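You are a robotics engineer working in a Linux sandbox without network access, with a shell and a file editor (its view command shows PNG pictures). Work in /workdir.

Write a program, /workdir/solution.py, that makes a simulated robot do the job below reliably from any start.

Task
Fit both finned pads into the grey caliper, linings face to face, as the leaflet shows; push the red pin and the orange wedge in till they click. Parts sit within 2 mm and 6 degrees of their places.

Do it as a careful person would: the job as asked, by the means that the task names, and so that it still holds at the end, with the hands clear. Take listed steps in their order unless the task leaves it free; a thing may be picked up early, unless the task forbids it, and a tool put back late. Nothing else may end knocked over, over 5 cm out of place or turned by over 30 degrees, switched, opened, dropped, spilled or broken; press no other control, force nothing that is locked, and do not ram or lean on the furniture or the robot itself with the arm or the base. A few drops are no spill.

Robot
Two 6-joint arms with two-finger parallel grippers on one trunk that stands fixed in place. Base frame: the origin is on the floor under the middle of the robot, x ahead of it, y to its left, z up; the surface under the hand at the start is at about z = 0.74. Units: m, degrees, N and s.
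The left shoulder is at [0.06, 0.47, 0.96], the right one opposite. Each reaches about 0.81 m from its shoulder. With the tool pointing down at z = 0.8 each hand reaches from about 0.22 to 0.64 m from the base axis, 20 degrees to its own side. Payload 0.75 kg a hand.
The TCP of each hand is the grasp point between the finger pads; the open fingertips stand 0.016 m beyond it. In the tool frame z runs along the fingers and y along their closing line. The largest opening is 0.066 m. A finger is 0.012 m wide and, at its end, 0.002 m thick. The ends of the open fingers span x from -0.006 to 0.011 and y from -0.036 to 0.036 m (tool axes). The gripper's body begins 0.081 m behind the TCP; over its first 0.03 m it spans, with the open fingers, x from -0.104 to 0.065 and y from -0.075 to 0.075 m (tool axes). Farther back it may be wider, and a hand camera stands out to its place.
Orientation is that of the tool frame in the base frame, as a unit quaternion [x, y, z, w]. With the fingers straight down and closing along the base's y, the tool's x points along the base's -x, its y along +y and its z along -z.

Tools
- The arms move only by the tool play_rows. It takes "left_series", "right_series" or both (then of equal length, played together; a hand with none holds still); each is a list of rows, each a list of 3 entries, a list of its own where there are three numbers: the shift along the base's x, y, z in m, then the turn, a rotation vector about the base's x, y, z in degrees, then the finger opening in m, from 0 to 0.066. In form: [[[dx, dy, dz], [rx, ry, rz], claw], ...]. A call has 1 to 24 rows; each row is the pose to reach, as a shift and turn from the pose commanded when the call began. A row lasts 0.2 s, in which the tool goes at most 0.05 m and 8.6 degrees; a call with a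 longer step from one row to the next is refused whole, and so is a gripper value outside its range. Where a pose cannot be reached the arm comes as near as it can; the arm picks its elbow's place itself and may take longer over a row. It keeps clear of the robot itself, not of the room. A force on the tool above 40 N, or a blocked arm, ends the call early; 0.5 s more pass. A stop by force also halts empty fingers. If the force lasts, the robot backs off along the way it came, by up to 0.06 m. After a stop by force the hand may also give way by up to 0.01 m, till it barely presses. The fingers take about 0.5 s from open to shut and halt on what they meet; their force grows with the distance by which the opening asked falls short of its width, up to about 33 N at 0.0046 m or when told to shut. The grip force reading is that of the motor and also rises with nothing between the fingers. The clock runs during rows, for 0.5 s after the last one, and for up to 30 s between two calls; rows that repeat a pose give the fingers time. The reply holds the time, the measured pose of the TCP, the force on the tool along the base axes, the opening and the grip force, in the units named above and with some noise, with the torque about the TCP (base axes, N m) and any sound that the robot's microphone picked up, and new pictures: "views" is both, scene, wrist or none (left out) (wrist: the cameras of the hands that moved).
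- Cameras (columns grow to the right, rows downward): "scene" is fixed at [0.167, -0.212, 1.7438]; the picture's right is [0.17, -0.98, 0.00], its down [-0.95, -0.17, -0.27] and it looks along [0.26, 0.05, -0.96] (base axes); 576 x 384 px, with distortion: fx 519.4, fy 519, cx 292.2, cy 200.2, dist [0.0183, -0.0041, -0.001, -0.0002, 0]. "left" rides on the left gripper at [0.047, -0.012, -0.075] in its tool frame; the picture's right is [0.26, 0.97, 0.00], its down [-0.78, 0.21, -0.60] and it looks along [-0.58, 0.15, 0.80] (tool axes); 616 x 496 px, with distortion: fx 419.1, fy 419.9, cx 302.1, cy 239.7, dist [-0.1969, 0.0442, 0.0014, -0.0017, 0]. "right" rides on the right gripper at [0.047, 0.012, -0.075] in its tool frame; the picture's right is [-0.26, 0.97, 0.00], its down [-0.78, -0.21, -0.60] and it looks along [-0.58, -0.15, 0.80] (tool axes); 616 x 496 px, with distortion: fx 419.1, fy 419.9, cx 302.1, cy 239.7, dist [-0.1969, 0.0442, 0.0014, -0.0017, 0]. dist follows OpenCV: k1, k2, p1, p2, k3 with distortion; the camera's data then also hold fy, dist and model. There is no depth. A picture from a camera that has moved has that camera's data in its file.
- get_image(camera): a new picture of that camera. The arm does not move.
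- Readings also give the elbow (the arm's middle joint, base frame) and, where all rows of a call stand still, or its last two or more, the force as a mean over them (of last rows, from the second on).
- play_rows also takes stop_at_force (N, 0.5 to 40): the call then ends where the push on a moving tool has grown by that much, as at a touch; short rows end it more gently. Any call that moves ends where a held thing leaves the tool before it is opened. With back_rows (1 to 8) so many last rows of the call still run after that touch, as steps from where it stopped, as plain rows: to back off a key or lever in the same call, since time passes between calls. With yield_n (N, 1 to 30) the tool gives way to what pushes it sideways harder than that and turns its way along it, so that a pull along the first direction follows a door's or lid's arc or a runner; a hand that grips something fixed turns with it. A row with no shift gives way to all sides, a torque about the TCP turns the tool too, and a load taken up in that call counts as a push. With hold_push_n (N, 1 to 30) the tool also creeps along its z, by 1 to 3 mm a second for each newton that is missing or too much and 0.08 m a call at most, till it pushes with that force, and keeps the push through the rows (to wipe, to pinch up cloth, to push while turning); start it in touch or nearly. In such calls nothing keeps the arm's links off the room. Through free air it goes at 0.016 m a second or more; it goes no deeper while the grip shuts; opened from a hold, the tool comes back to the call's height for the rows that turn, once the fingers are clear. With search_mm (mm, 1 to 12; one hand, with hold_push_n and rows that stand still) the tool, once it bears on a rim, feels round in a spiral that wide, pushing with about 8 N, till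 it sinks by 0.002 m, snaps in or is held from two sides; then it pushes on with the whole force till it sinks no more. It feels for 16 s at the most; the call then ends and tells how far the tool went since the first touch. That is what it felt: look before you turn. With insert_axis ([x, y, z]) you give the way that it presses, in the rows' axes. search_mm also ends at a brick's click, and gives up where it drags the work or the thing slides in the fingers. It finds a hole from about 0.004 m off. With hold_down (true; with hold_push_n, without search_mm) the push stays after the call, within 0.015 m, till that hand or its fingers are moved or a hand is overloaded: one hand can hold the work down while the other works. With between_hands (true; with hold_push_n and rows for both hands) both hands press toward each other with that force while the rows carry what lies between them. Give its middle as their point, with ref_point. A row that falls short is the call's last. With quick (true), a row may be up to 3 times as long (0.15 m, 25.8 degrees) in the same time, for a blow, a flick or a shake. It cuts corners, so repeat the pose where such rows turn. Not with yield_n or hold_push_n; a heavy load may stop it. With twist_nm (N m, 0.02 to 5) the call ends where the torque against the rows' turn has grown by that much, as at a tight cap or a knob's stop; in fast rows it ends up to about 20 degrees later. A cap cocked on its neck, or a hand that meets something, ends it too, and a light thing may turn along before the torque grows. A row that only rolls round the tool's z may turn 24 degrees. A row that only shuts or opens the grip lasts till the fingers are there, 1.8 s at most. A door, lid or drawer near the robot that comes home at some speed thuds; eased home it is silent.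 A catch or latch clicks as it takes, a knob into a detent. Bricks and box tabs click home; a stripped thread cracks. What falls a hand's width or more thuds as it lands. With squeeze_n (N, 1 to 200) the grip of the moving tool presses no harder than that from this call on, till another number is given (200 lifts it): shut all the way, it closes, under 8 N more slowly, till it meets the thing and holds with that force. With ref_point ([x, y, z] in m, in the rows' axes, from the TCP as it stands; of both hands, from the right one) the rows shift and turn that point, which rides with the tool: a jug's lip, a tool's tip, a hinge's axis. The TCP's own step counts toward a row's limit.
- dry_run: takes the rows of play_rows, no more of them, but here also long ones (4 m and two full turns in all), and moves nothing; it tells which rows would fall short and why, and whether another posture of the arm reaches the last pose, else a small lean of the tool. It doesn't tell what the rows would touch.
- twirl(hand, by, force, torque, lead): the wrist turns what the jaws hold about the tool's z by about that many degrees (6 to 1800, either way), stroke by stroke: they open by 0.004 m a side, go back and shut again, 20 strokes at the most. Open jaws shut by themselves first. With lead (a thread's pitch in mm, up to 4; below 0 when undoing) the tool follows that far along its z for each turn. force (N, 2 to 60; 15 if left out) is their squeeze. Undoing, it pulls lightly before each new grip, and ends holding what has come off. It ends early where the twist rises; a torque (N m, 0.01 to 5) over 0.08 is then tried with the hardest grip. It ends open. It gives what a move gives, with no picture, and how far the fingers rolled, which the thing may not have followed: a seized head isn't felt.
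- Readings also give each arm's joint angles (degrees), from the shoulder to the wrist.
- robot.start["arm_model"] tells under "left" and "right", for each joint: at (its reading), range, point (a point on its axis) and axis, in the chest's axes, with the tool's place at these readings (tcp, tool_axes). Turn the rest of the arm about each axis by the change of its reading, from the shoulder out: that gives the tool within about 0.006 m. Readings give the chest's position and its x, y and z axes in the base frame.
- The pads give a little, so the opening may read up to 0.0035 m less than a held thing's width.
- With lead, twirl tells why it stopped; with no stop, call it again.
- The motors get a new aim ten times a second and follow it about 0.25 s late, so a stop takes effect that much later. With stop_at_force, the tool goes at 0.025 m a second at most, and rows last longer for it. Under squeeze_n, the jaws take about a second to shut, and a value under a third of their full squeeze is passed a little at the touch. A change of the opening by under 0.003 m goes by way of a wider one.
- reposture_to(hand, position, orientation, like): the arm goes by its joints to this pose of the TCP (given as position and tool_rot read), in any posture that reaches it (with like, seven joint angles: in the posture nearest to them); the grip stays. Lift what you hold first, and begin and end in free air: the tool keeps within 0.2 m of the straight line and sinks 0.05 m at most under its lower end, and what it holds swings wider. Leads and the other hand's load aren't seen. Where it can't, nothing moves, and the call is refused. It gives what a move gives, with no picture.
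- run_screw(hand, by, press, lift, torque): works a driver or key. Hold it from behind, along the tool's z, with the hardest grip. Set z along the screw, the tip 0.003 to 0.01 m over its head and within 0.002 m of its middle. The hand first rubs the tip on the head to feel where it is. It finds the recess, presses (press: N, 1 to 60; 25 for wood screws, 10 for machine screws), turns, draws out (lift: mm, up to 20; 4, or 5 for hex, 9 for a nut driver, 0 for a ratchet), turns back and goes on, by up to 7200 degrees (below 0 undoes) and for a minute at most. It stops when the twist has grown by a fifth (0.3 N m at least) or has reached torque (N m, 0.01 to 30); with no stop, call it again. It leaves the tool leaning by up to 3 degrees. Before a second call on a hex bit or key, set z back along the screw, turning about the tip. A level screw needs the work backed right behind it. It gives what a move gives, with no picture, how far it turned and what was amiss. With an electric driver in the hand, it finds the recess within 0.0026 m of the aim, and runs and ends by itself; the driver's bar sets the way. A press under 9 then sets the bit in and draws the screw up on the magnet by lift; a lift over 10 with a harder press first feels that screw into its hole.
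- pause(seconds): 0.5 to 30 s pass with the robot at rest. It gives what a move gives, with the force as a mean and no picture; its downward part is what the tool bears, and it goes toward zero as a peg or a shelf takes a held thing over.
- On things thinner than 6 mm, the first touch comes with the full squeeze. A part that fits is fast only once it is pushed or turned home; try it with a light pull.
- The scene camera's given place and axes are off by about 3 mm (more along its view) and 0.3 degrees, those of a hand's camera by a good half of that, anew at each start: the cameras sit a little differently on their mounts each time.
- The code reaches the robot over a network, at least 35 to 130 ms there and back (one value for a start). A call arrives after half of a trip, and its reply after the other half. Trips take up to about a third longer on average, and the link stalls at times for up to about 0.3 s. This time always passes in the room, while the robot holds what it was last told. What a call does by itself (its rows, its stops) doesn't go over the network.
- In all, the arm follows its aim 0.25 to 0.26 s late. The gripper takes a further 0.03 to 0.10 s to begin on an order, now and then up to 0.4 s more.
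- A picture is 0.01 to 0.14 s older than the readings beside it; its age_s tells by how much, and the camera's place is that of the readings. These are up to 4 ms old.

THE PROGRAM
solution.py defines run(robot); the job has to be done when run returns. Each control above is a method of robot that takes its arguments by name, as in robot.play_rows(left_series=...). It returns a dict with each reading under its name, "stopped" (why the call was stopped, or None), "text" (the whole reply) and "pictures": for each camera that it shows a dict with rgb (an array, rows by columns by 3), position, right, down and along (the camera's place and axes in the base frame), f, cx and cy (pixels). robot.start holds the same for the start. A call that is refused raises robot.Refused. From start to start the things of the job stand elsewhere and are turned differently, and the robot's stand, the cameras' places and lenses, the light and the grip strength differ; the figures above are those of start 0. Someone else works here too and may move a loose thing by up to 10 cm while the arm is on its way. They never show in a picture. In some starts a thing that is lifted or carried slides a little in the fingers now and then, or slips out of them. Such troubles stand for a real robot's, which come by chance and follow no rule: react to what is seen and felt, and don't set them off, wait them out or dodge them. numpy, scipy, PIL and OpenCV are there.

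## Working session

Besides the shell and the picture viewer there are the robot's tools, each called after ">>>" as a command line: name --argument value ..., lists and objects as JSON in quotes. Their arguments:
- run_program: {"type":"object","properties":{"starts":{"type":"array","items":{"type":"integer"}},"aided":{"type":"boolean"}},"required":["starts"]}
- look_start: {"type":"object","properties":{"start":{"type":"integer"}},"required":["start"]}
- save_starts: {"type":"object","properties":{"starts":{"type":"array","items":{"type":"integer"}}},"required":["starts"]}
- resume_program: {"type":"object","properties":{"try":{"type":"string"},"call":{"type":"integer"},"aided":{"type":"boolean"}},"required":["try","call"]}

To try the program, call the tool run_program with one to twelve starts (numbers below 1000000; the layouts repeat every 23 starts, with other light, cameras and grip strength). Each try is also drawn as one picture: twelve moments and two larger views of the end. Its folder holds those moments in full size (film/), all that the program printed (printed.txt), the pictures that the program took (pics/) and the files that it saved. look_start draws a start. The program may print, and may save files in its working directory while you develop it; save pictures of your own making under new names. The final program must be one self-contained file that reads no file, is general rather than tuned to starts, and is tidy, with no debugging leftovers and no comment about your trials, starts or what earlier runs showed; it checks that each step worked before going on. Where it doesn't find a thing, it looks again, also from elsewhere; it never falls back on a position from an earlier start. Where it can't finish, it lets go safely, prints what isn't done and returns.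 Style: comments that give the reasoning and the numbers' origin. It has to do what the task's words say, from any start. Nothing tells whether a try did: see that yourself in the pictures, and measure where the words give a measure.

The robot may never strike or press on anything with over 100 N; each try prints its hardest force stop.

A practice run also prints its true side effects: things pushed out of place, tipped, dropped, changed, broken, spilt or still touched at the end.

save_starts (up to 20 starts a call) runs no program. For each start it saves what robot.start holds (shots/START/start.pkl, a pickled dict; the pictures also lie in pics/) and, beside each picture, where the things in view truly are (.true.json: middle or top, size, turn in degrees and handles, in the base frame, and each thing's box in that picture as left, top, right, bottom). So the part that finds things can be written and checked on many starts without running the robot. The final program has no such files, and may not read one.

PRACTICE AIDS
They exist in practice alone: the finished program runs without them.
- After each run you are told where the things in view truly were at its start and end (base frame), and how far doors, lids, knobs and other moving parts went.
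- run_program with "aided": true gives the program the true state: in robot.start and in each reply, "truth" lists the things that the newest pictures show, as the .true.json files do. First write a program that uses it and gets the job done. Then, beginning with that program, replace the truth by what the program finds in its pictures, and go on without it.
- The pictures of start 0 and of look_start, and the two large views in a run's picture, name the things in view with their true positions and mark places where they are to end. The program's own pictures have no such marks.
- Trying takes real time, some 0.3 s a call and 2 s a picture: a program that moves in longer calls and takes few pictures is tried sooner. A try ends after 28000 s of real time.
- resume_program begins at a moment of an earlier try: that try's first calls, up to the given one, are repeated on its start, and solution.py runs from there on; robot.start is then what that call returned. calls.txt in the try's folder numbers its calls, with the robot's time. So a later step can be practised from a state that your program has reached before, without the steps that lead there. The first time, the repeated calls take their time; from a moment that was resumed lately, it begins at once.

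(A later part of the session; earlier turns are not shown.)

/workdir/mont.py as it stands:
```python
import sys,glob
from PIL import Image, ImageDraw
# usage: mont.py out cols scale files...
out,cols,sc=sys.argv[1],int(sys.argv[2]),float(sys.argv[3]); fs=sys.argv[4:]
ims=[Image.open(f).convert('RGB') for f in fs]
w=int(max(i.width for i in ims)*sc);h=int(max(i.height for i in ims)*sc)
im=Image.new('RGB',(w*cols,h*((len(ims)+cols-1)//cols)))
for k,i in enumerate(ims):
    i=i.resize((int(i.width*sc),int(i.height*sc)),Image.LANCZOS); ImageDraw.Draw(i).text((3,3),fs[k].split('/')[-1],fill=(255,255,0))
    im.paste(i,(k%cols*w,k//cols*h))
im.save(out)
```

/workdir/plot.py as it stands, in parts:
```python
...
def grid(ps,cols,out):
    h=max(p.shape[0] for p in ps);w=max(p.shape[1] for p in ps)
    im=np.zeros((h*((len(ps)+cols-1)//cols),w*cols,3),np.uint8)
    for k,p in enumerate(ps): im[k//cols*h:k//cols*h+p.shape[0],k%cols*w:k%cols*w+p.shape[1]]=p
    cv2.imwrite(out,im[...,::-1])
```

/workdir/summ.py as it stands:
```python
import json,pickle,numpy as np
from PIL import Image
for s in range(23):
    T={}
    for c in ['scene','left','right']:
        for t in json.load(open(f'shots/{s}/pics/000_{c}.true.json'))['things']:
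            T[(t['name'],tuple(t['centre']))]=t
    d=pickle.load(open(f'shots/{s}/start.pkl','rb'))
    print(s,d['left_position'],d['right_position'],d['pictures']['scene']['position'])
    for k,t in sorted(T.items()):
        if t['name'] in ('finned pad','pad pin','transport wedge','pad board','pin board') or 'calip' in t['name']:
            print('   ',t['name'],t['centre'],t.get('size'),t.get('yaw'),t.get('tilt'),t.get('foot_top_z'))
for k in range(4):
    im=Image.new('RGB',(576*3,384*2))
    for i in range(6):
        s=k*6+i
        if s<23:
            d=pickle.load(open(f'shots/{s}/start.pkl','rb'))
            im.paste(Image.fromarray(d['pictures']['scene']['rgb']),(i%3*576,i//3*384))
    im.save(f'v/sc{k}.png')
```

```bash
cd /workdir && cat dev/calfit.py dev/calfit2.py dev/padfit.py dev/fing.py dev/rect.py; ls dev runs v
```

```text
import sys,pickle; sys.path.insert(0,'.')
for f in ('10_geometry','30_view'): exec(open(f'src/{f}.py').read())
from plot import grid
np.set_printoptions(precision=2,suppress=True,linewidth=170)
from types import SimpleNamespace as NS
P0=dict(bx=65,by=35,br=8,bz=6,sx=55,sy=25,sr=4.5,sz=9,kx=45,ky=10,kz=46,px=37.5,pr=6.2,er=8.6,e0=73,e1=81,hr=4.3,hz=85.3,
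 top=100,x1=23,x2=28,zc=90,zb=70,zd=75,x3=20,hy=21,xc=19,mx=19.2,my=6.7,ribx=16.3,riby=2.2,capr=9.6,capz=81.5,capy=23,ur=4.6,uz=96,uy=25.2,nx=24,nz=78,nr=3,ny=21,uh=3.2)
def caliper(p):
    p=NS(**p); S=[(prism(2,rounded(p.bx,p.by,p.br),(0,p.bz)),DARK)]
    S+=[(prism(2,circle(a*p.sx,b*p.sy,p.sr,12),(p.bz,p.sz)),BRIGHT) for a in(1,-1) for b in (1,-1)]
    S+=[(box((-p.kx,p.kx),(-p.ky,p.ky),(p.bz,p.kz)),PLAIN)]
    for s in (1,-1):
        S+=[(prism(2,circle(s*p.px,0,p.pr),(p.kz,p.e0)),PLAIN)]
        S+=[(prism(2,np.vstack([circle(s*p.px,0,p.er),[(s*26,p.er*.98),(s*26,-p.er*.98)]]),(p.e0,p.e1)),PLAIN)]
        S+=[(prism(2,circle(s*p.px,0,p.hr,12),(p.e1,p.hz)),PLAIN)]
        c=p.xc+p.hy
        side=mirrored([(p.x1,p.my,p.top),(p.x2,p.my,p.zc),(p.x2,p.my,p.zd),(p.x3,p.my,p.zb),(p.x1,c-p.x1,p.top),(p.x2,c-p.x2,p.zc),(p.x2,c-p.x2,p.zd),(p.x3,c-p.x3,p.zb),(p.xc,p.hy,p.top),(p.xc,p.hy,p.zb)])
        S+=[(side*[1,s,1],PLAIN)]
        S+=[(prism(1,np.array([(p.mx,p.top),(p.x1,p.top),(p.x2,p.zc),(p.x2,p.zd),(p.x3,p.zb),(p.mx,p.zb)])*[s,1],(-p.my,p.my)),PLAIN)]
        S+=[(prism(0,mirrored([(p.riby,p.top),(p.riby+1.3,p.top-5),(p.riby+1.3,p.zb)]),(s*p.ribx,s*p.mx)),PLAIN)]
        S+=[(prism(1,circle(0,p.capz,p.capr,24),(s*p.hy,s*p.capy)),WARM)]
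        S+=[(prism(1,circle(s*p.nx,p.nz,p.nr,12),(-12,-p.ny)),PLAIN)]
    S+=[(prism(1,circle(0,p.uz,p.ur),(-p.hy,-p.uy)),PLAIN),(prism(1,circle(0,p.uz,p.uh),(-p.uy,-p.uy-.1)),PLAIN)]
    S+=[(box((-p.mx,p.mx),(-p.my,p.my),(p.zb,p.zb+2)),PLAIN)]
    return S
def draw(view,items,bx=None,s=3,g=0.7,size=None):
    os_=[Outline(view,sh,T,*o) for sh,T,*o in items]
    px=np.vstack([o.pixels for o in os_])
    if bx is None:
        if not len(px): px=np.array([[0,0],[616,496.]])
        bx=np.r_[np.maximum(px.min(0)-12,0),np.minimum(px.max(0)+12,view.free.shape[::-1])].astype(int)
    if size: s=min(size[0]/(bx[2]-bx[0]),size[1]/(bx[3]-bx[1]))
    im=cv2.resize(view.rgb[bx[1]:bx[3],bx[0]:bx[2]],None,fx=s,fy=s,interpolation=cv2.INTER_CUBIC); im=(255*np.clip(im/255,0,1)**g).astype('uint8')
    for o in os_:
        for p,w in zip(o.pixels,o.support()):
            cv2.circle(im,tuple(np.round(((p-bx[:2]+.5)*s-.5)*8).astype(int)),8,(0,255,0) if w>.3 else (255,0,255),-1,cv2.LINE_AA,3)
    return im
def refine(build,P,views,Ts,free=None,iters=6,spacing=1.5,sig=1.0,others=None,reach=6):
    P=dict(P); P00=dict(P); free=free or list(P); others=others or [()]*len(views)
    for it in range(iters):
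        sh=Shape(build(P),spacing); m=sh.marks; ia,ib=m[:,0].astype(int),m[:,1].astype(int); D=[]
        for k in free:
            c=np.vstack([a for a,_ in build({**P,k:P[k]+.01})]); d=(c-sh.corners)*100; D.append(d[ia]*(1-m[:,2:3])+d[ib]*m[:,2:3])
        D=np.array(D); n=len(free); N=n+6*len(views); data=[]
        span=reach if it<iters//2 else 3 if it<iters-1 else 2
        for i,v in enumerate(views):
            o=Outline(v,sh,Ts[i],others[i])
            if not len(o.index): continue
            J=o.slopes(); F=np.zeros((len(J),N)); F[:,n+6*i:n+6*i+6]=J
            F[:,:n]=np.einsum('kij,ij->ik',D[:,o.index]@Ts[i][:3,:3].T,J[:,:3]); data.append((F,*o.edges_near(span),o.weight[:,None]))
        F,off,cl,w=map(np.vstack,zip(*data)); x=np.zeros(N); pr=np.r_[np.ones(n)/sig**2,np.ones(N-n)*.01]; x0=np.r_[[P[k]-P00[k] for k in free],np.zeros(N-n)]
        for sl in np.geomspace(span/2,max(span/5,.5),8):
            s=cl**2*np.exp(-.5*((off-(F@x)[:,None])/sl)**2); s*=w/(s.sum(1,keepdims=True)+.15)
            H=np.diag(pr)+(F.T*s.sum(1))@F/sl**2; x=np.linalg.solve(H,F.T@(s*off).sum(1)/sl**2-pr*x0)
        for j,k in enumerate(free): P[k]+=x[j]
        Ts=[nudged(T,x[n+6*i:n+6*i+6]) for i,T in enumerate(Ts)]
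    sd=np.sqrt(np.diag(np.linalg.inv(H)))[:n]
    print(', '.join(f'{k}={P[k]:.2f}'+('?' if s>.15 else '') for k,s in zip(free,sd)))
    return P,Ts
if __name__=='__main__':
    E=pickle.load(open('dev/views7.pkl','rb')); M=pickle.load(open('dev/calinit.pkl','rb'))
    mx=np.max([e['d']['pictures']['right']['rgb'].max(2) for e in E.values() if e['n']=='right'],0)
    fm=cv2.dilate((mx<75).astype('uint8'),np.ones((7,7)))
    ks=list(M); views=[View(E[k]['d']['pictures']['right'],np.eye(4)) for k in ks]
    for v in views: v.free[fm>0]=0
    sh=Shape(caliper(P0),1.5); print(len(sh.points),len(sh.faces))
    import time; t=time.time()
    Ts=[Fit([v],sh,M[k],firmness(M[k],10,5),10).at for k,v in zip(ks,views)]; print(time.time()-t)
    P,Ts=refine(caliper,P0,views,Ts,[k for k in P0 if k not in('sx',)],8)
    pickle.dump((P,dict(zip(ks,Ts))),open('dev/cal1.pkl','wb'))
    sh=Shape(caliper(P),1.5)
    print([round(Fit([v],sh,T,firmness(T,10,5),3).score,2) for v,T in zip(views,Ts)])
    grid([draw(v,[(sh,T)],size=(600,600)) for k,v,T in zip(ks,views,Ts) if k in '146 152 158 163 192 206'],3,'v/a.png')
import sys; sys.path.insert(0,'dev')
from calfit import *
P,M=pickle.load(open('dev/cal1.pkl','rb')); sc=65/P['bx']
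P={k:v*sc for k,v in P.items() if k not in('x3','xc')}; P.update(x2=28.5,zc=90,zd=73,y1=16.5,y2=16,uh=3.1,ribx=16,ribz=95,ribw=3.6,ribd=14.5,wy=5.7,wz=98,er2=8.2,ez=79.8)
def caliper(p):
    p=NS(**p); S=[(prism(2,rounded(p.bx,p.by,p.br),(0,p.bz)),DARK)]
    S+=[(prism(2,circle(a*p.sx,b*p.sy,p.sr,12),(p.bz,p.sz)),BRIGHT) for a in(1,-1) for b in (1,-1)]
    S+=[(box((-p.kx,p.kx),(-p.ky,p.ky),(p.bz,p.kz)),PLAIN)]
    for s in (1,-1):
        S+=[(prism(2,circle(s*p.px,0,p.pr,12),(p.kz,p.e0)),PLAIN)]
        ear=lambda r:np.vstack([circle(s*p.px,0,r),[(s*26,r*.98),(s*26,-r*.98)]])
        S+=[(prism(2,ear(p.er),(p.e0,p.e1)),PLAIN)]
        S+=[(prism(2,circle(s*p.px,0,p.hr,12),(p.e1,p.hz)),PLAIN)]
        S+=[(prism(0,np.array([(p.my,p.top),(p.hy,p.top),(p.hy,p.zb),(p.wy,p.zb),(p.wy,p.wz)])*[s,1],(-p.mx,p.mx)),PLAIN)]
        S+=[(mirrored([(p.mx,p.hy,p.top),(p.mx,p.hy,p.zb),(p.x1,p.y1,p.top),(p.x2,p.y2,p.zc),(p.x2,p.y2,p.zd)],1)*[s,1,1],PLAIN)]
        S+=[(mirrored([(p.mx,p.riby,p.top),(p.ribx,p.riby,p.top),(p.mx,p.ribw,p.ribz),(p.ribd,p.ribw,p.ribz),(p.mx,p.ribw,p.zb),(p.ribd,p.ribw,p.zb)],1)*[s,1,1],PLAIN)]
        S+=[(prism(1,circle(0,p.capz,p.capr,24),(s*p.hy,s*p.capy)),WARM)]
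        S+=[(prism(1,circle(s*p.nx,p.nz,p.nr,12),(-12,-p.ny)),PLAIN)]
    S+=[(prism(1,circle(0,p.uz,p.ur),(-p.hy,-p.uy)),PLAIN)]
    S+=[(box((-p.mx,p.mx),(-p.my,p.my),(p.zb,p.zb+2)),PLAIN)]
    return S
if __name__=='__main__':
    E=pickle.load(open('dev/views7.pkl','rb'))
    mx=np.max([e['d']['pictures']['right']['rgb'].max(2) for e in E.values() if e['n']=='right'],0)
    fm=cv2.dilate((mx<75).astype('uint8'),np.ones((7,7)))
    ks=list(M); views=[View(E[k]['d']['pictures']['right'],np.eye(4)) for k in ks]
    for v in views: v.free[fm>0]=0
    Ts=[pose(M[k][:3,:3],M[k][:3,3]*sc) for k in ks]
    P,Ts=refine(caliper,P,views,Ts,[k for k in P if k not in('bx','uh','er2','ez')],8,reach=4)
    sh=Shape(caliper(P),1.5)
    W=np.mean([v.reported@T for v,T in zip(views,Ts)],0); W=pose(rz(heading(W[:3,0])),W[:3,3]); print(W)
    for k in '172 178 201 214'.split():
        v=View(E[k]['d']['pictures']['right'],np.eye(4)); v.free[fm>0]=0; T0=inv(v.reported)@W
        fs=[Fit([v],sh,nudged(T0,np.r_[a,b,0,0,0,0]),firmness(T0,10,4),16) for a in(-6,0,6) for b in (-6,0,6)]
        f=max(fs,key=lambda f:f.score); print(k,np.array([f.score for f in fs])); ks.append(k); views.append(v); Ts.append(f.at)
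    P,Ts=refine(caliper,P,views,Ts,[k for k in P if k not in('bx','uh','er2','ez')],6,reach=3,spacing=1)
    pickle.dump((P,dict(zip(ks,Ts))),open('dev/cal2.pkl','wb'))
    from rect import rect
    pads=[pose(rz(-56+180)@ry(-76),[412,-123,745]),]
    D=dict(zip(ks,Ts))
    grid([rect(E[k]['d']['pictures']['right'],D[k],(0,1),6,(-120,-55),(-85,-20),6) for k in '143 146 172 184 206 214'.split()],3,'v/a.png')
import sys; sys.path.insert(0,'dev')
from calfit import *
PP=dict(t=.9,w=18,w0=15.5,z1=2.5,z2=12.5,w3=14.5,z3=16,nw=9,nz=27,lw=13.5,l0=1,l1=14.5,ly=3,hz=21.5,hr=2.1,fw=14,f1=39,fy=1,fb=-2,ff=-8,ft=.7,f0=27,f2=39)
def pad(p):
    p=NS(**p)
    S=[(prism(1,mirrored([(p.w0,0),(p.w,p.z1),(p.w,p.z2),(p.w3,p.z3)]),(-p.t,p.t)),WARM),
       (box((-p.nw,p.nw),(-p.t,p.t),(p.z3,p.nz)),WARM),
       (box((-p.lw,p.lw),(p.t,p.ly),(p.l0,p.l1)),PLAIN),
       (prism(1,circle(0,p.hz,p.hr,12),(-p.t-.1,p.t+.1)),PLAIN),
       (box((-p.fw,p.fw),(p.fb,p.fy),(p.nz,p.f1)),DARK)]
    S+=[(box((x-p.ft,x+p.ft),(p.ff,p.fb),(p.f0,p.f2)),DARK) for x in np.linspace(-1,1,7)*(p.fw-p.ft)]
    return S
if __name__=='__main__':
    E=pickle.load(open('dev/views7.pkl','rb')); _,D=pickle.load(open('dev/cal2.pkl','rb'))
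    ks='143 146 172 184 192 206 214'.split(); views=[View(E[k]['d']['pictures']['right'],inv(D[k])) for k in ks]
    T=pose(rz(-58+90)@rx(76),[-98,-36,1]); sh=Shape(pad(PP),1)
    f=Fit(views,sh,T,firmness(T,3,5),6); print(f.at,f.score)
    P,Ts=refine(pad,PP,views,[f.at]*len(ks),[k for k in PP if k not in('w','t')],8,reach=3,spacing=.7,sig=.7)
    sh=Shape(pad(P),1); print(np.array([gap(T,f.at) for T in Ts]))
    grid([draw(v,[(sh,T)],size=(400,400),g=.55) for v,T in zip(views[1:],Ts[1:])],3,'v/a.png')
import sys; sys.path.insert(0,'dev')
from calfit import *
import kin0
L=pickle.load(open('runs/009_start0/log.pkl','rb'))
def mount(n):
    sg=1 if n=='left' else -1
    u,_,vt=np.linalg.svd(np.array([[.2566*sg,-.7747,-.578],[.9665,.2065*sg,.1524*sg],[.0012*sg,-.5977,.8017]])); return pose(u@vt,[47,-12.3*sg,-75.4])
if __name__=='__main__':
    pic=[e for e in L if e['tag']=='fingers'][0]['d']['pictures']['right']; v=View(pic,mount('right'))
    def tri(name,s,obs):
        f=lambda p:np.concatenate([v.project([p[0],s*(p[1]+w/2),p[2]])[0]-uv for w,uv in obs.items()])
        o=least_squares(f,[0,0,0]); print(name,o.x,np.abs(o.fun).max().round(1))
    tri('tip near',-1,{66:(166,176),25:(246,155),0:(297,141)}); tri('tip far',-1,{66:(182,207),25:(257,189)})
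    tri('tip near',1,{66:(439,108),25:(350,127),0:(297,141)}); tri('tip far',1,{66:(442,148),25:(352,165)})
    tri('hole',-1,{66:(151,241),25:(238,220)}); tri('hole',1,{66:(474,167),25:(370,190)})
    tri('lobe',1,{25:(442,217),0:(294,238)}); tri('lobe in',-1,{25:(6,370),0:(139,340)})
    def onplane(uv,y):
        r=v.rays([uv])[0]; return v.at[:3,3]+r*(y-v.at[1,3])/r[1]
    print('inner face outline',np.array([onplane(uv,-12.5)[[0,2]] for uv in [(246,155),(120,283),(70,289),(30,308),(8,350),(6,400),(25,450),(60,495),(237,495),(247,340),(257,189),(238,220)]]).T)
    from rect import rect
    ims=[]
    for e in [e for e in L if e['tag']=='other'][::2]:
        pic=e['d']['pictures']['left']; M=inv(kin0.camT(pic))@kin0.readT(e['d'],'right')
        k=len(ims); ims.append(rect(pic,M,(0,2) if k==1 else (1,2),20*np.sign(inv(M)[1,3]) if k==1 else 0,(-110,110),(-210,40),2.6,.5,20))
    grid(ims,3,'v/a.png')
import sys; sys.path.insert(0,'dev')
from kin0 import *
from plot import grid
def rect(pic,M,axes,val,ra,rb,s=7,g=0.65,step=10):
    a=np.arange(ra[0]*s,ra[1]*s)/s; b=np.arange(rb[1]*s,rb[0]*s,-1)/s
    A,B=np.meshgrid(a,b); X=np.full(A.shape+(3,),float(val)); X[...,axes[0]]=A; X[...,axes[1]]=B
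    X=X.reshape(-1,3)@M[:3,:3].T+M[:3,3]; x=X[:,0]/X[:,2]; y=X[:,1]/X[:,2]; k1,k2,p1,p2,_=pic['dist']; r=x*x+y*y; f=1+k1*r+k2*r*r
    u=pic['f']*(x*f+2*p1*x*y+p2*(r+2*x*x))+pic['cx']; v=pic['fy']*(y*f+p1*(r+2*y*y)+2*p2*x*y)+pic['cy']
    im=cv2.remap(np.ascontiguousarray(pic['rgb']),u.reshape(A.shape).astype('f4'),v.reshape(A.shape).astype('f4'),cv2.INTER_CUBIC)
    im=(255*(im/255.)**g).astype('uint8')
    for t in np.arange(np.ceil(ra[0]/step)*step,ra[1],step):
        cv2.putText(im,'%g'%t,(int((t-ra[0])*s)-8,12),0,.4,(255,255,0))
        for w in np.arange(np.ceil(rb[0]/step)*step,rb[1],step):
            cv2.drawMarker(im,(int((t-ra[0])*s),int((rb[1]-w)*s)),(0,255,0),cv2.MARKER_CROSS,6)
            cv2.putText(im,'%g'%w,(0,int((rb[1]-w)*s)+4),0,.4,(255,255,0))
    return im
dev:
ba0.py
base0.py
cal1.pkl
cal2.pkl
calfit.py
calfit2.py
calinit.pkl
e1.py
e2.py
e3.py
e4.py
e5.py
fing.py
kin0.py
padfit.py
rect.py
views7.pkl

runs:
003_start15
004_start0
005_start0
005_start1
005_start2
006_start0
006_start1
007_start0
008_start0
009_start0

v:
a.png
b.png
sc0.png
sc1.png
sc2.png
sc3.png
```

```bash
cd /workdir && rm v/*; ls runs/009_start0 runs/009_start0/pics | head -70; python3 - <<'E'
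import pickle,sys
sys.path.insert(0,'.')
from plot import grid
import numpy as np,cv2
L=pickle.load(open('runs/009_start0/log.pkl','rb'))
ims=[]
for t,idx in (('survey',[0,1]),('padA',[1]),('pin',[0,1]),('pinboard',[1])):
    es=[e for e in L if e['tag']==t]
    for i in idx:
        e=es[i]; ims.append(np.ascontiguousarray(e['d']['pictures'][e['n']]['rgb']))
grid(ims,3,'v/a.png')
E
```

```text
runs/009_start0:
calls.txt
film
film.png
log.pkl
pics
printed.txt
solution.py

runs/009_start0/pics:
000_left.json
000_left.png
000_right.json
000_right.png
000_scene.json
000_scene.png
004_right.json
004_right.png
006_right.json
006_right.png
009_left.json
009_left.png
011_left.json
011_left.png
019_right.json
019_right.png
025_right.json
025_right.png
031_right.json
031_right.png
037_right.json
037_right.png
043_right.json
043_right.png
049_right.json
049_right.png
057_right.json
057_right.png
063_right.json
063_right.png
069_right.json
069_right.png
075_right.json
075_right.png
081_right.json
081_right.png
087_right.json
087_right.png
093_right.json
093_right.png
098_right.json
098_right.png
101_right.json
101_right.png
103_right.json
103_right.png
105_right.json
105_right.png
108_right.json
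108_right.png
111_left.json
111_left.png
114_left.json
114_left.png
116_left.json
116_left.png
119_left.json
119_left.png
121_left.json
121_left.png
```

View /workdir/v/a.png

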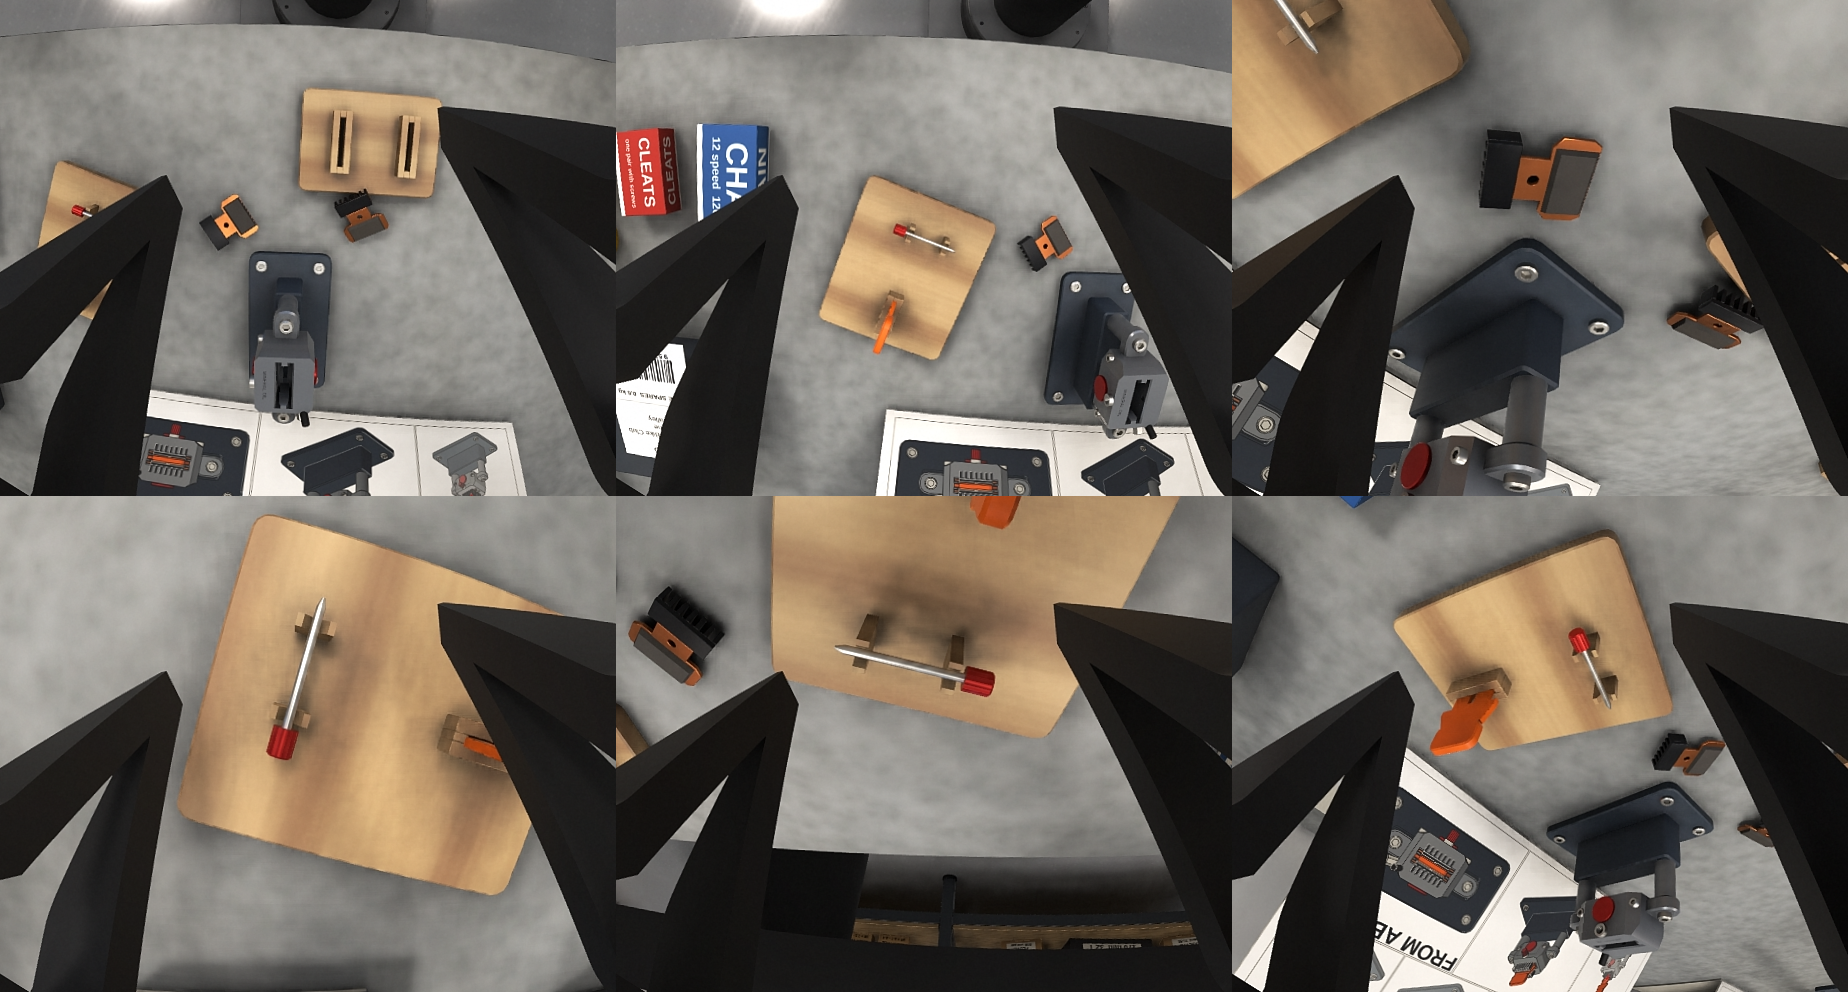

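View /workdir/start0/pics/000_scene.png

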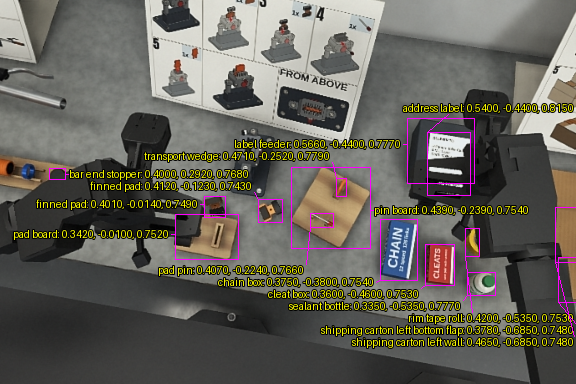

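```bash
cd /workdir && ls shots/1 shots/1/pics; python3 mont.py v/a.png 4 0.62 $(for i in 1 2 3 4 5 6 7 8 9 10 11 12; do ls shots/$i/pics/*left.png; done); python3 summ.py | cut -c1-230
```

```text
shots/1:
pics
start.pkl

shots/1/pics:
000_left.json
000_left.png
000_left.true.json
000_right.json
000_right.png
000_right.true.json
000_scene.json
000_scene.png
000_scene.true.json
0 [0.2906, 0.0029, 1.0547] [0.3783, -0.3929, 1.0633] [ 0.167  -0.212   1.7438]
    finned pad [0.401, -0.014, 0.749] [0.011, 0.036, 0.039] 179.0 69 [0.733, 0.765]
    finned pad [0.412, -0.123, 0.743] [0.011, 0.036, 0.039] -56.0 76 [0.733, 0.753]
    pad board [0.342, -0.01, 0.752] [0.11, 0.08, 0.024] -91.0 0 [0.74, 0.764]
    pad pin [0.407, -0.224, 0.766] [0.008, 0.008, 0.05] -5.0 90 [0.762, 0.77]
    pin board [0.439, -0.239, 0.754] [0.11, 0.13, 0.028] -109.0 0 [0.74, 0.768]
    transport wedge [0.471, -0.252, 0.779] [0.005, 0.036, 0.055] -109.0 2 [0.752, 0.807]
1 [0.3213, 0.15, 1.0442] [0.3315, -0.1248, 1.0401] [0.156  0.1635 1.7617]
    finned pad [0.359, 0.049, 0.743] [0.011, 0.036, 0.039] 180.0 76 [0.733, 0.753]
    finned pad [0.497, 0.204, 0.743] [0.011, 0.036, 0.039] 157.0 76 [0.733, 0.753]
    pad board [0.313, 0.12, 0.752] [0.11, 0.08, 0.024] -120.0 0 [0.74, 0.764]
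    pad pin [0.293, -0.063, 0.766] [0.008, 0.008, 0.05] 22.0 90 [0.762, 0.77]
    pin board [0.328, -0.062, 0.754] [0.11, 0.13, 0.028] -82.0 0 [0.74, 0.768]
    transport wedge [0.363, -0.058, 0.779] [0.005, 0.036, 0.055] -82.0 2 [0.752, 0.807]
2 [0.3268, 0.1372, 1.0554] [0.3668, -0.2006, 1.02] [-0.0682 -0.1898  2.0046]
    finned pad [0.312, 0.078, 0.743] [0.011, 0.036, 0.039] -24.0 76 [0.733, 0.753]
    finned pad [0.401, 0.208, 0.751] [0.011, 0.036, 0.039] -118.0 53 [0.734, 0.768]
    pad board [0.39, 0.14, 0.752] [0.11, 0.08, 0.024] -81.0 0 [0.74, 0.764]
    pad pin [0.389, -0.174, 0.766] [0.008, 0.008, 0.05] -22.0 90 [0.762, 0.77]
    pin board [0.415, -0.198, 0.754] [0.11, 0.13, 0.028] -126.0 0 [0.74, 0.768]
    transport wedge [0.443, -0.219, 0.779] [0.005, 0.036, 0.055] -126.0 2 [0.752, 0.807]
3 [0.3487, 0.0618, 1.0336] [0.2986, -0.1902, 1.1133] [-0.0538  0.1637  2.0108]
    finned pad [0.382, 0.002, 0.743] [0.011, 0.036, 0.039] -125.0 76 [0.733, 0.753]
    finned pad [0.423, 0.094, 0.743] [0.011, 0.036, 0.039] 121.0 76 [0.733, 0.753]
    pad board [0.361, 0.08, 0.752] [0.11, 0.08, 0.024] -70.0 0 [0.74, 0.764]
    pad pin [0.332, -0.153, 0.766] [0.008, 0.008, 0.05] -2.0 90 [0.762, 0.77]
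    pin board [0.364, -0.166, 0.754] [0.11, 0.13, 0.028] -106.0 0 [0.74, 0.768]
    transport wedge [0.398, -0.177, 0.779] [0.005, 0.036, 0.055] -106.0 2 [0.752, 0.807]
4 [0.2641, 0.1206, 1.0699] [0.3353, -0.112, 0.9991] [0.1657 0.1683 1.7361]
    finned pad [0.321, 0.258, 0.743] [0.011, 0.036, 0.039] 164.0 76 [0.733, 0.753]
    finned pad [0.42, -0.005, 0.749] [0.011, 0.036, 0.039] 92.0 59 [0.734, 0.763]
    pad board [0.4, 0.165, 0.752] [0.11, 0.08, 0.024] -90.0 0 [0.74, 0.764]
    pad pin [0.388, -0.111, 0.766] [0.008, 0.008, 0.05] 24.0 90 [0.762, 0.77]
    pin board [0.424, -0.109, 0.754] [0.11, 0.13, 0.028] -80.0 0 [0.74, 0.768]
    transport wedge [0.458, -0.103, 0.779] [0.005, 0.036, 0.055] -80.0 2 [0.752, 0.807]
5 [0.288, 0.0394, 1.0545] [0.3582, -0.2166, 1.056] [ 0.0396 -0.0818  1.6781]
    finned pad [0.328, 0.058, 0.743] [0.011, 0.036, 0.039] 118.0 76 [0.733, 0.753]
    finned pad [0.509, 0.05, 0.743] [0.011, 0.036, 0.039] -51.0 76 [0.733, 0.753]
    pad board [0.4, 0.065, 0.752] [0.11, 0.08, 0.024] -90.0 0 [0.74, 0.764]
    pad pin [0.367, -0.245, 0.766] [0.008, 0.008, 0.05] 4.0 90 [0.762, 0.77]
    pin board [0.401, -0.255, 0.754] [0.11, 0.13, 0.028] -100.0 0 [0.74, 0.768]
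    transport wedge [0.435, -0.262, 0.779] [0.005, 0.036, 0.055] -100.0 2 [0.752, 0.807]
6 [0.4015, 0.2457, 1.0381] [0.324, -0.1428, 1.0637] [-1.0990e-01 -9.0000e-04  2.0244e+00]
    finned pad [0.293, -0.039, 0.743] [0.011, 0.036, 0.039] -173.0 76 [0.733, 0.753]
    finned pad [0.456, 0.273, 0.743] [0.011, 0.036, 0.039] 124.0 76 [0.733, 0.753]
    pad board [0.4, 0.215, 0.752] [0.11, 0.08, 0.024] -90.0 0 [0.74, 0.764]
    pad pin [0.393, -0.069, 0.766] [0.008, 0.008, 0.05] 10.0 90 [0.762, 0.77]
    pin board [0.428, -0.075, 0.754] [0.11, 0.13, 0.028] -93.0 0 [0.74, 0.768]
    transport wedge [0.463, -0.077, 0.779] [0.005, 0.036, 0.055] -93.0 2 [0.752, 0.807]
7 [0.3328, 0.1197, 0.9988] [0.3439, -0.2384, 1.0997] [ 0.0468 -0.142   1.6883]
    finned pad [0.298, -0.014, 0.743] [0.011, 0.036, 0.039] 175.0 76 [0.733, 0.753]
    finned pad [0.398, 0.163, 0.743] [0.011, 0.036, 0.039] 69.0 76 [0.733, 0.753]
    pad board [0.4, 0.065, 0.752] [0.11, 0.08, 0.024] -90.0 0 [0.74, 0.764]
    pad pin [0.268, -0.139, 0.766] [0.008, 0.008, 0.05] 32.0 90 [0.762, 0.77]
    pin board [0.302, -0.131, 0.754] [0.11, 0.13, 0.028] -71.0 0 [0.74, 0.768]
    transport wedge [0.335, -0.121, 0.779] [0.005, 0.036, 0.055] -71.0 2 [0.752, 0.807]
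8 [0.3207, 0.1513, 1.0218] [0.3298, -0.1293, 1.0566] [0.1497 0.0816 1.7175]
    finned pad [0.459, -0.057, 0.743] [0.011, 0.036, 0.039] -39.0 76 [0.733, 0.753]
    finned pad [0.489, 0.159, 0.743] [0.011, 0.036, 0.039] 89.0 76 [0.733, 0.753]
    pad board [0.4, 0.165, 0.752] [0.11, 0.08, 0.024] -90.0 0 [0.74, 0.764]
    pad pin [0.307, -0.1, 0.766] [0.008, 0.008, 0.05] 3.0 90 [0.762, 0.77]
    pin board [0.34, -0.11, 0.754] [0.11, 0.13, 0.028] -101.0 0 [0.74, 0.768]
    transport wedge [0.374, -0.118, 0.779] [0.005, 0.036, 0.055] -101.0 2 [0.752, 0.807]
9 [0.3161, 0.1606, 1.0314] [0.2831, -0.0637, 1.0654] [0.1742 0.1836 1.7347]
    finned pad [0.304, 0.25, 0.75] [0.011, 0.036, 0.039] -53.0 80 [0.733, 0.766]
    finned pad [0.433, 0.015, 0.743] [0.011, 0.036, 0.039] -64.0 76 [0.733, 0.753]
    pad board [0.335, 0.206, 0.752] [0.11, 0.08, 0.024] -125.0 0 [0.74, 0.764]
    pad pin [0.339, -0.063, 0.766] [0.008, 0.008, 0.05] -10.0 90 [0.762, 0.77]
    pin board [0.369, -0.08, 0.754] [0.11, 0.13, 0.028] -114.0 0 [0.74, 0.768]
    transport wedge [0.401, -0.095, 0.779] [0.005, 0.036, 0.055] -114.0 2 [0.752, 0.807]
10 [0.3474, 0.0682, 0.9974] [0.3191, -0.2704, 1.1281] [ 0.2006 -0.0044  1.7238]
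    finned pad [0.401, -0.057, 0.743] [0.011, 0.036, 0.039] 150.0 76 [0.733, 0.753]
    finned pad [0.481, -0.062, 0.743] [0.011, 0.036, 0.039] -94.0 76 [0.733, 0.753]
    pad board [0.45, 0.015, 0.752] [0.11, 0.08, 0.024] -90.0 0 [0.74, 0.764]
    pad pin [0.315, -0.189, 0.766] [0.008, 0.008, 0.05] 20.0 90 [0.762, 0.77]
    pin board [0.351, -0.189, 0.754] [0.11, 0.13, 0.028] -84.0 0 [0.74, 0.768]
    transport wedge [0.385, -0.187, 0.779] [0.005, 0.036, 0.055] -84.0 2 [0.752, 0.807]
11 [0.3133, 0.1661, 1.1003] [0.3425, -0.0896, 0.9988] [0.2224 0.2085 1.7384]
    finned pad [0.315, -0.007, 0.743] [0.011, 0.036, 0.039] -90.0 76 [0.733, 0.753]
    finned pad [0.476, 0.31, 0.743] [0.011, 0.036, 0.039] -99.0 76 [0.733, 0.753]
    pad board [0.45, 0.215, 0.752] [0.11, 0.08, 0.024] -90.0 0 [0.74, 0.764]
    pad pin [0.389, -0.032, 0.766] [0.008, 0.008, 0.05] 15.0 90 [0.762, 0.77]
    pin board [0.424, -0.035, 0.754] [0.11, 0.13, 0.028] -89.0 0 [0.74, 0.768]
    transport wedge [0.459, -0.035, 0.779] [0.005, 0.036, 0.055] -89.0 2 [0.752, 0.807]
12 [0.3972, 0.1963, 0.9992] [0.3368, -0.1084, 0.9986] [0.0369 0.0345 1.6905]
    finned pad [0.336, 0.207, 0.749] [0.011, 0.036, 0.039] -22.0 90 [0.739, 0.759]
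    finned pad [0.466, 0.155, 0.743] [0.011, 0.036, 0.039] -96.0 76 [0.733, 0.753]
    pad board [0.38, 0.155, 0.752] [0.11, 0.08, 0.024] -88.0 0 [0.74, 0.764]
    pad pin [0.31, -0.186, 0.766] [0.008, 0.008, 0.05] 38.0 90 [0.762, 0.77]
    pin board [0.343, -0.175, 0.754] [0.11, 0.13, 0.028] -66.0 0 [0.74, 0.768]
    transport wedge [0.376, -0.161, 0.779] [0.005, 0.036, 0.055] -66.0 2 [0.752, 0.807]
13 [0.3114, 0.1689, 1.0604] [0.3453, -0.0788, 0.9982] [0.0235 0.1448 1.6977]
    finned pad [0.341, 0.127, 0.743] [0.011, 0.036, 0.039] -61.0 76 [0.733, 0.753]
    finned pad [0.432, 0.297, 0.743] [0.011, 0.036, 0.039] -6.0 76 [0.733, 0.753]
    pad board [0.45, 0.215, 0.752] [0.11, 0.08, 0.024] -90.0 0 [0.74, 0.764]
    pad pin [0.366, -0.053, 0.766] [0.008, 0.008, 0.05] -20.0 90 [0.762, 0.77]
    pin board [0.393, -0.075, 0.754] [0.11, 0.13, 0.028] -124.0 0 [0.74, 0.768]
    transport wedge [0.422, -0.095, 0.779] [0.005, 0.036, 0.055] -124.0 2 [0.752, 0.807]
14 [0.3406, 0.0979, 0.9989] [0.263, -0.1217, 1.0952] [0.0437 0.1254 1.6641]
    finned pad [0.319, -0.014, 0.743] [0.011, 0.036, 0.039] 46.0 76 [0.733, 0.753]
    finned pad [0.342, 0.209, 0.743] [0.011, 0.036, 0.039] 81.0 76 [0.733, 0.753]
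    pad board [0.4, 0.115, 0.752] [0.11, 0.08, 0.024] -90.0 0 [0.74, 0.764]
    pad pin [0.338, -0.168, 0.766] [0.008, 0.008, 0.05] 17.0 90 [0.762, 0.77]
    pin board [0.373, -0.17, 0.754] [0.11, 0.13, 0.028] -87.0 0 [0.74, 0.768]
    transport wedge [0.408, -0.169, 0.779] [0.005, 0.036, 0.055] -87.0 2 [0.752, 0.807]
15 [0.2829, 0.0641, 1.0731] [0.3717, -0.3036, 1.0659] [-0.3982  0.7806  1.3523]
    finned pad [0.289, -0.149, 0.743] [0.011, 0.036, 0.039] -174.0 76 [0.733, 0.753]
    finned pad [0.351, 0.014, 0.743] [0.011, 0.036, 0.039] 43.0 76 [0.733, 0.753]
    pad board [0.4, 0.115, 0.752] [0.11, 0.08, 0.024] -90.0 0 [0.74, 0.764]
    pad pin [0.371, -0.125, 0.766] [0.008, 0.008, 0.05] 12.0 90 [0.762, 0.77]
    pin board [0.406, -0.13, 0.754] [0.11, 0.13, 0.028] -92.0 0 [0.74, 0.768]
    transport wedge [0.441, -0.132, 0.779] [0.005, 0.036, 0.055] -92.0 2 [0.752, 0.807]
16 [0.2893, 0.0232, 1.0632] [0.3057, -0.2855, 1.1076] [-0.0051 -0.041   2.0027]
    finned pad [0.386, -0.058, 0.743] [0.011, 0.036, 0.039] 130.0 76 [0.733, 0.753]
    finned pad [0.565, -0.248, 0.743] [0.011, 0.036, 0.039] -143.0 76 [0.733, 0.753]
    pad board [0.45, 0.015, 0.752] [0.11, 0.08, 0.024] -90.0 0 [0.74, 0.764]
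    pad pin [0.43, -0.228, 0.766] [0.008, 0.008, 0.05] -14.0 90 [0.762, 0.77]
    pin board [0.459, -0.247, 0.754] [0.11, 0.13, 0.028] -118.0 0 [0.74, 0.768]
    transport wedge [0.49, -0.264, 0.779] [0.005, 0.036, 0.055] -118.0 2 [0.752, 0.807]
17 [0.3672, 0.2009, 1.0451] [0.323, -0.1447, 0.9999] [-0.0274  0.2639  2.0326]
    finned pad [0.456, -0.157, 0.743] [0.011, 0.036, 0.039] -68.0 76 [0.733, 0.753]
    finned pad [0.469, 0.155, 0.743] [0.011, 0.036, 0.039] 149.0 76 [0.733, 0.753]
    pad board [0.399, 0.215, 0.752] [0.11, 0.08, 0.024] -90.0 0 [0.74, 0.764]
    pad pin [0.329, -0.028, 0.766] [0.008, 0.008, 0.05] 12.0 90 [0.762, 0.77]
    pin board [0.364, -0.033, 0.754] [0.11, 0.13, 0.028] -92.0 0 [0.74, 0.768]
    transport wedge [0.399, -0.035, 0.779] [0.005, 0.036, 0.055] -92.0 2 [0.752, 0.807]
18 [0.2896, -0.0102, 0.9973] [0.3605, -0.3594, 1.0834] [ 0.0435 -0.3035  1.6518]
    finned pad [0.332, -0.14, 0.743] [0.011, 0.036, 0.039] -167.0 76 [0.733, 0.753]
    finned pad [0.388, -0.024, 0.75] [0.011, 0.036, 0.039] 137.0 80 [0.733, 0.767]
    pad board [0.354, 0.034, 0.752] [0.11, 0.08, 0.024] -82.0 0 [0.74, 0.764]
    pad pin [0.335, -0.299, 0.766] [0.008, 0.008, 0.05] 27.0 90 [0.762, 0.77]
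    pin board [0.37, -0.294, 0.754] [0.11, 0.13, 0.028] -77.0 0 [0.74, 0.768]
    transport wedge [0.404, -0.287, 0.779] [0.005, 0.036, 0.055] -77.0 2 [0.752, 0.807]
19 [0.3356, 0.2504, 1.031] [0.3408, -0.0948, 0.9985] [-0.044   0.0753  2.0392]
    finned pad [0.3, 0.168, 0.743] [0.011, 0.036, 0.039] 112.0 76 [0.733, 0.753]
    finned pad [0.495, 0.204, 0.743] [0.011, 0.036, 0.039] 104.0 76 [0.733, 0.753]
    pad board [0.423, 0.242, 0.752] [0.11, 0.08, 0.024] -73.0 0 [0.74, 0.764]
    pad pin [0.341, -0.012, 0.766] [0.008, 0.008, 0.05] -6.0 90 [0.762, 0.77]
    pin board [0.373, -0.027, 0.754] [0.11, 0.13, 0.028] -110.0 0 [0.74, 0.768]
    transport wedge [0.406, -0.039, 0.779] [0.005, 0.036, 0.055] -110.0 2 [0.752, 0.807]
20 [0.3536, 0.004, 0.9962] [0.3791, -0.3141, 1.05] [0.0193 0.0712 2.0189]
    finned pad [0.314, -0.085, 0.743] [0.011, 0.036, 0.039] 148.0 76 [0.733, 0.753]
    finned pad [0.322, -0.01, 0.743] [0.011, 0.036, 0.039] 125.0 76 [0.733, 0.753]
    pad board [0.4, 0.015, 0.752] [0.11, 0.08, 0.024] -90.0 0 [0.74, 0.764]
    pad pin [0.42, -0.275, 0.766] [0.008, 0.008, 0.05] 15.0 90 [0.762, 0.77]
    pin board [0.455, -0.278, 0.754] [0.11, 0.13, 0.028] -89.0 0 [0.74, 0.768]
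    transport wedge [0.49, -0.278, 0.779] [0.005, 0.036, 0.055] -89.0 2 [0.752, 0.807]
21 [0.335, 0.116, 0.9994] [0.3612, -0.2109, 1.0332] [0.1606 0.0135 1.7591]
    finned pad [0.36, 0.046, 0.743] [0.011, 0.036, 0.039] 156.0 76 [0.733, 0.753]
    finned pad [0.528, -0.078, 0.743] [0.011, 0.036, 0.039] -85.0 76 [0.733, 0.753]
    pad board [0.4, 0.215, 0.752] [0.11, 0.08, 0.024] -90.0 0 [0.74, 0.764]
    pad pin [0.312, -0.056, 0.766] [0.008, 0.008, 0.05] -15.0 90 [0.762, 0.77]
    pin board [0.341, -0.076, 0.754] [0.11, 0.13, 0.028] -119.0 0 [0.74, 0.768]
    transport wedge [0.371, -0.093, 0.779] [0.005, 0.036, 0.055] -119.0 2 [0.752, 0.807]
22 [0.317, 0.2734, 1.1118] [0.3509, -0.0444, 0.9976] [0.0864 0.169  1.6966]
    finned pad [0.364, 0.289, 0.743] [0.011, 0.036, 0.039] -8.0 76 [0.733, 0.753]
    finned pad [0.521, 0.193, 0.743] [0.011, 0.036, 0.039] -46.0 76 [0.733, 0.753]
    pad board [0.45, 0.265, 0.752] [0.11, 0.08, 0.024] -90.0 0 [0.74, 0.764]
    pad pin [0.362, -0.026, 0.766] [0.008, 0.008, 0.05] 12.0 90 [0.762, 0.77]
    pin board [0.397, -0.031, 0.754] [0.11, 0.13, 0.028] -92.0 0 [0.74, 0.768]
    transport wedge [0.432, -0.033, 0.779] [0.005, 0.036, 0.055] -92.0 2 [0.752, 0.807]
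```

View /workdir/v/a.png

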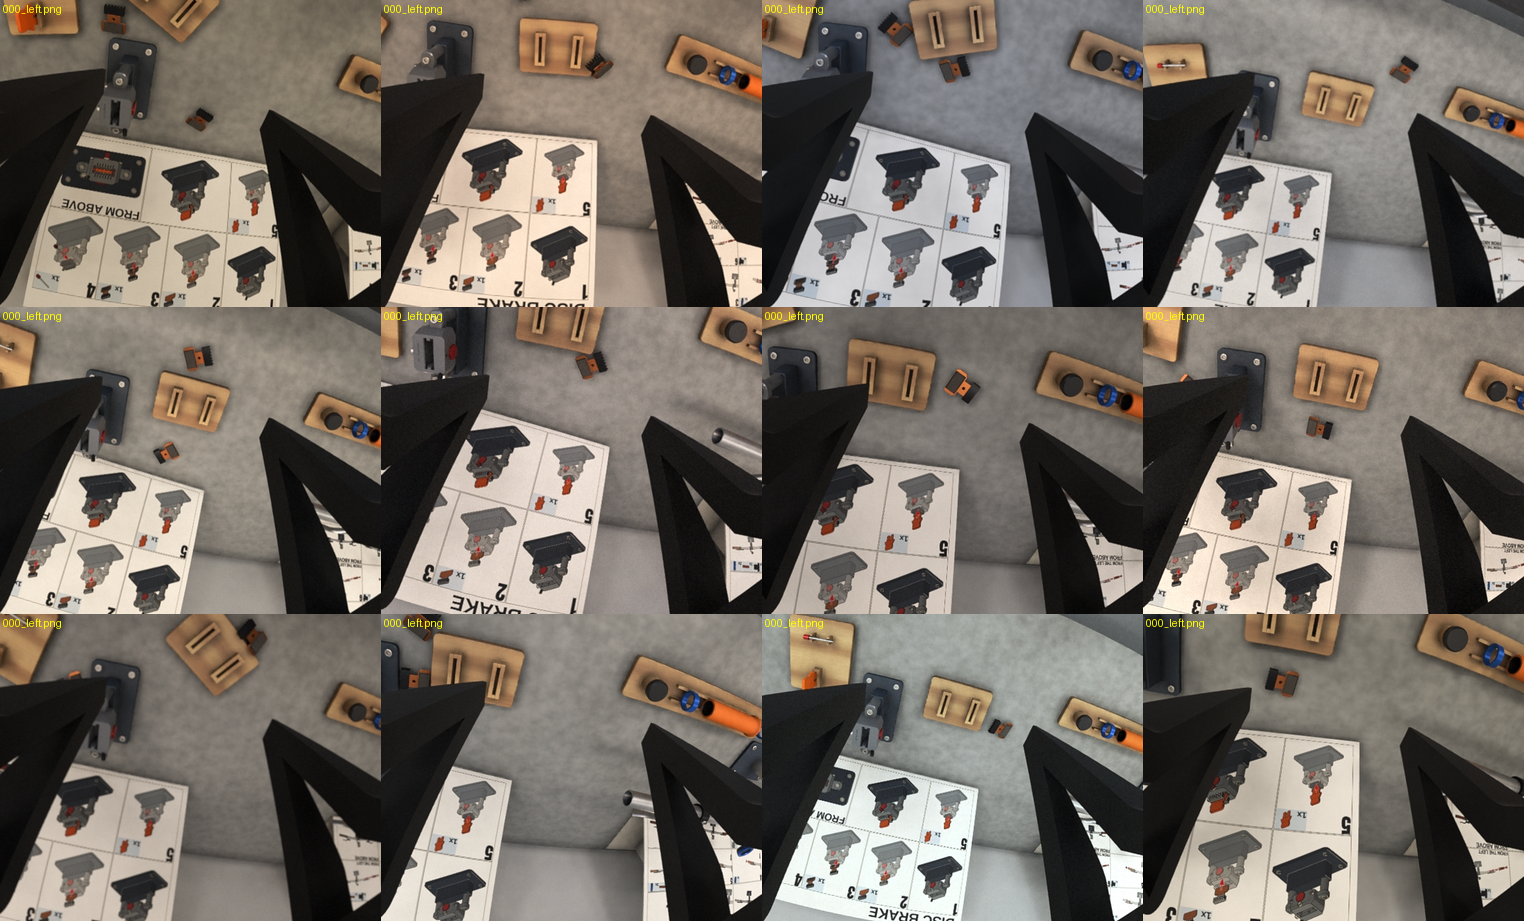

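```bash
cd /workdir && python3 - <<'E'
import json
for i in range(23):
    t=json.load(open(f'shots/{i}/pics/000_scene.true.json'))
    t=t if isinstance(t,list) else t.get('things',t)
    if i==0: print(t[0])
    print(i,[(x['name'],x.get('middle',x.get('top')),x.get('turn')) for x in t if 'leaf' in x['name'] or 'instr' in x['name']][:2])
E
```

```text
{'name': 'finned pad', 'centre': [0.412, -0.123, 0.743], 'size': [0.011, 0.036, 0.039], 'yaw': -56.0, 'tilt': 76, 'foot_top_z': [0.733, 0.753], 'box': [258, 199, 282, 222]}
0 []
1 [('brake leaflet', None, None)]
2 [('brake leaflet', None, None)]
3 [('brake leaflet', None, None)]
4 [('brake leaflet', None, None)]
5 [('brake leaflet', None, None)]
6 [('brake leaflet', None, None)]
7 [('brake leaflet', None, None)]
8 [('brake leaflet', None, None)]
9 [('brake leaflet', None, None)]
10 [('brake leaflet', None, None)]
11 []
12 [('brake leaflet', None, None)]
13 [('brake leaflet', None, None)]
14 [('brake leaflet', None, None)]
15 [('brake leaflet', None, None)]
16 []
17 [('brake leaflet', None, None)]
18 [('brake leaflet', None, None)]
19 [('brake leaflet', None, None)]
20 [('brake leaflet', None, None)]
21 [('brake leaflet', None, None)]
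22 [('brake leaflet', None, None)]
```

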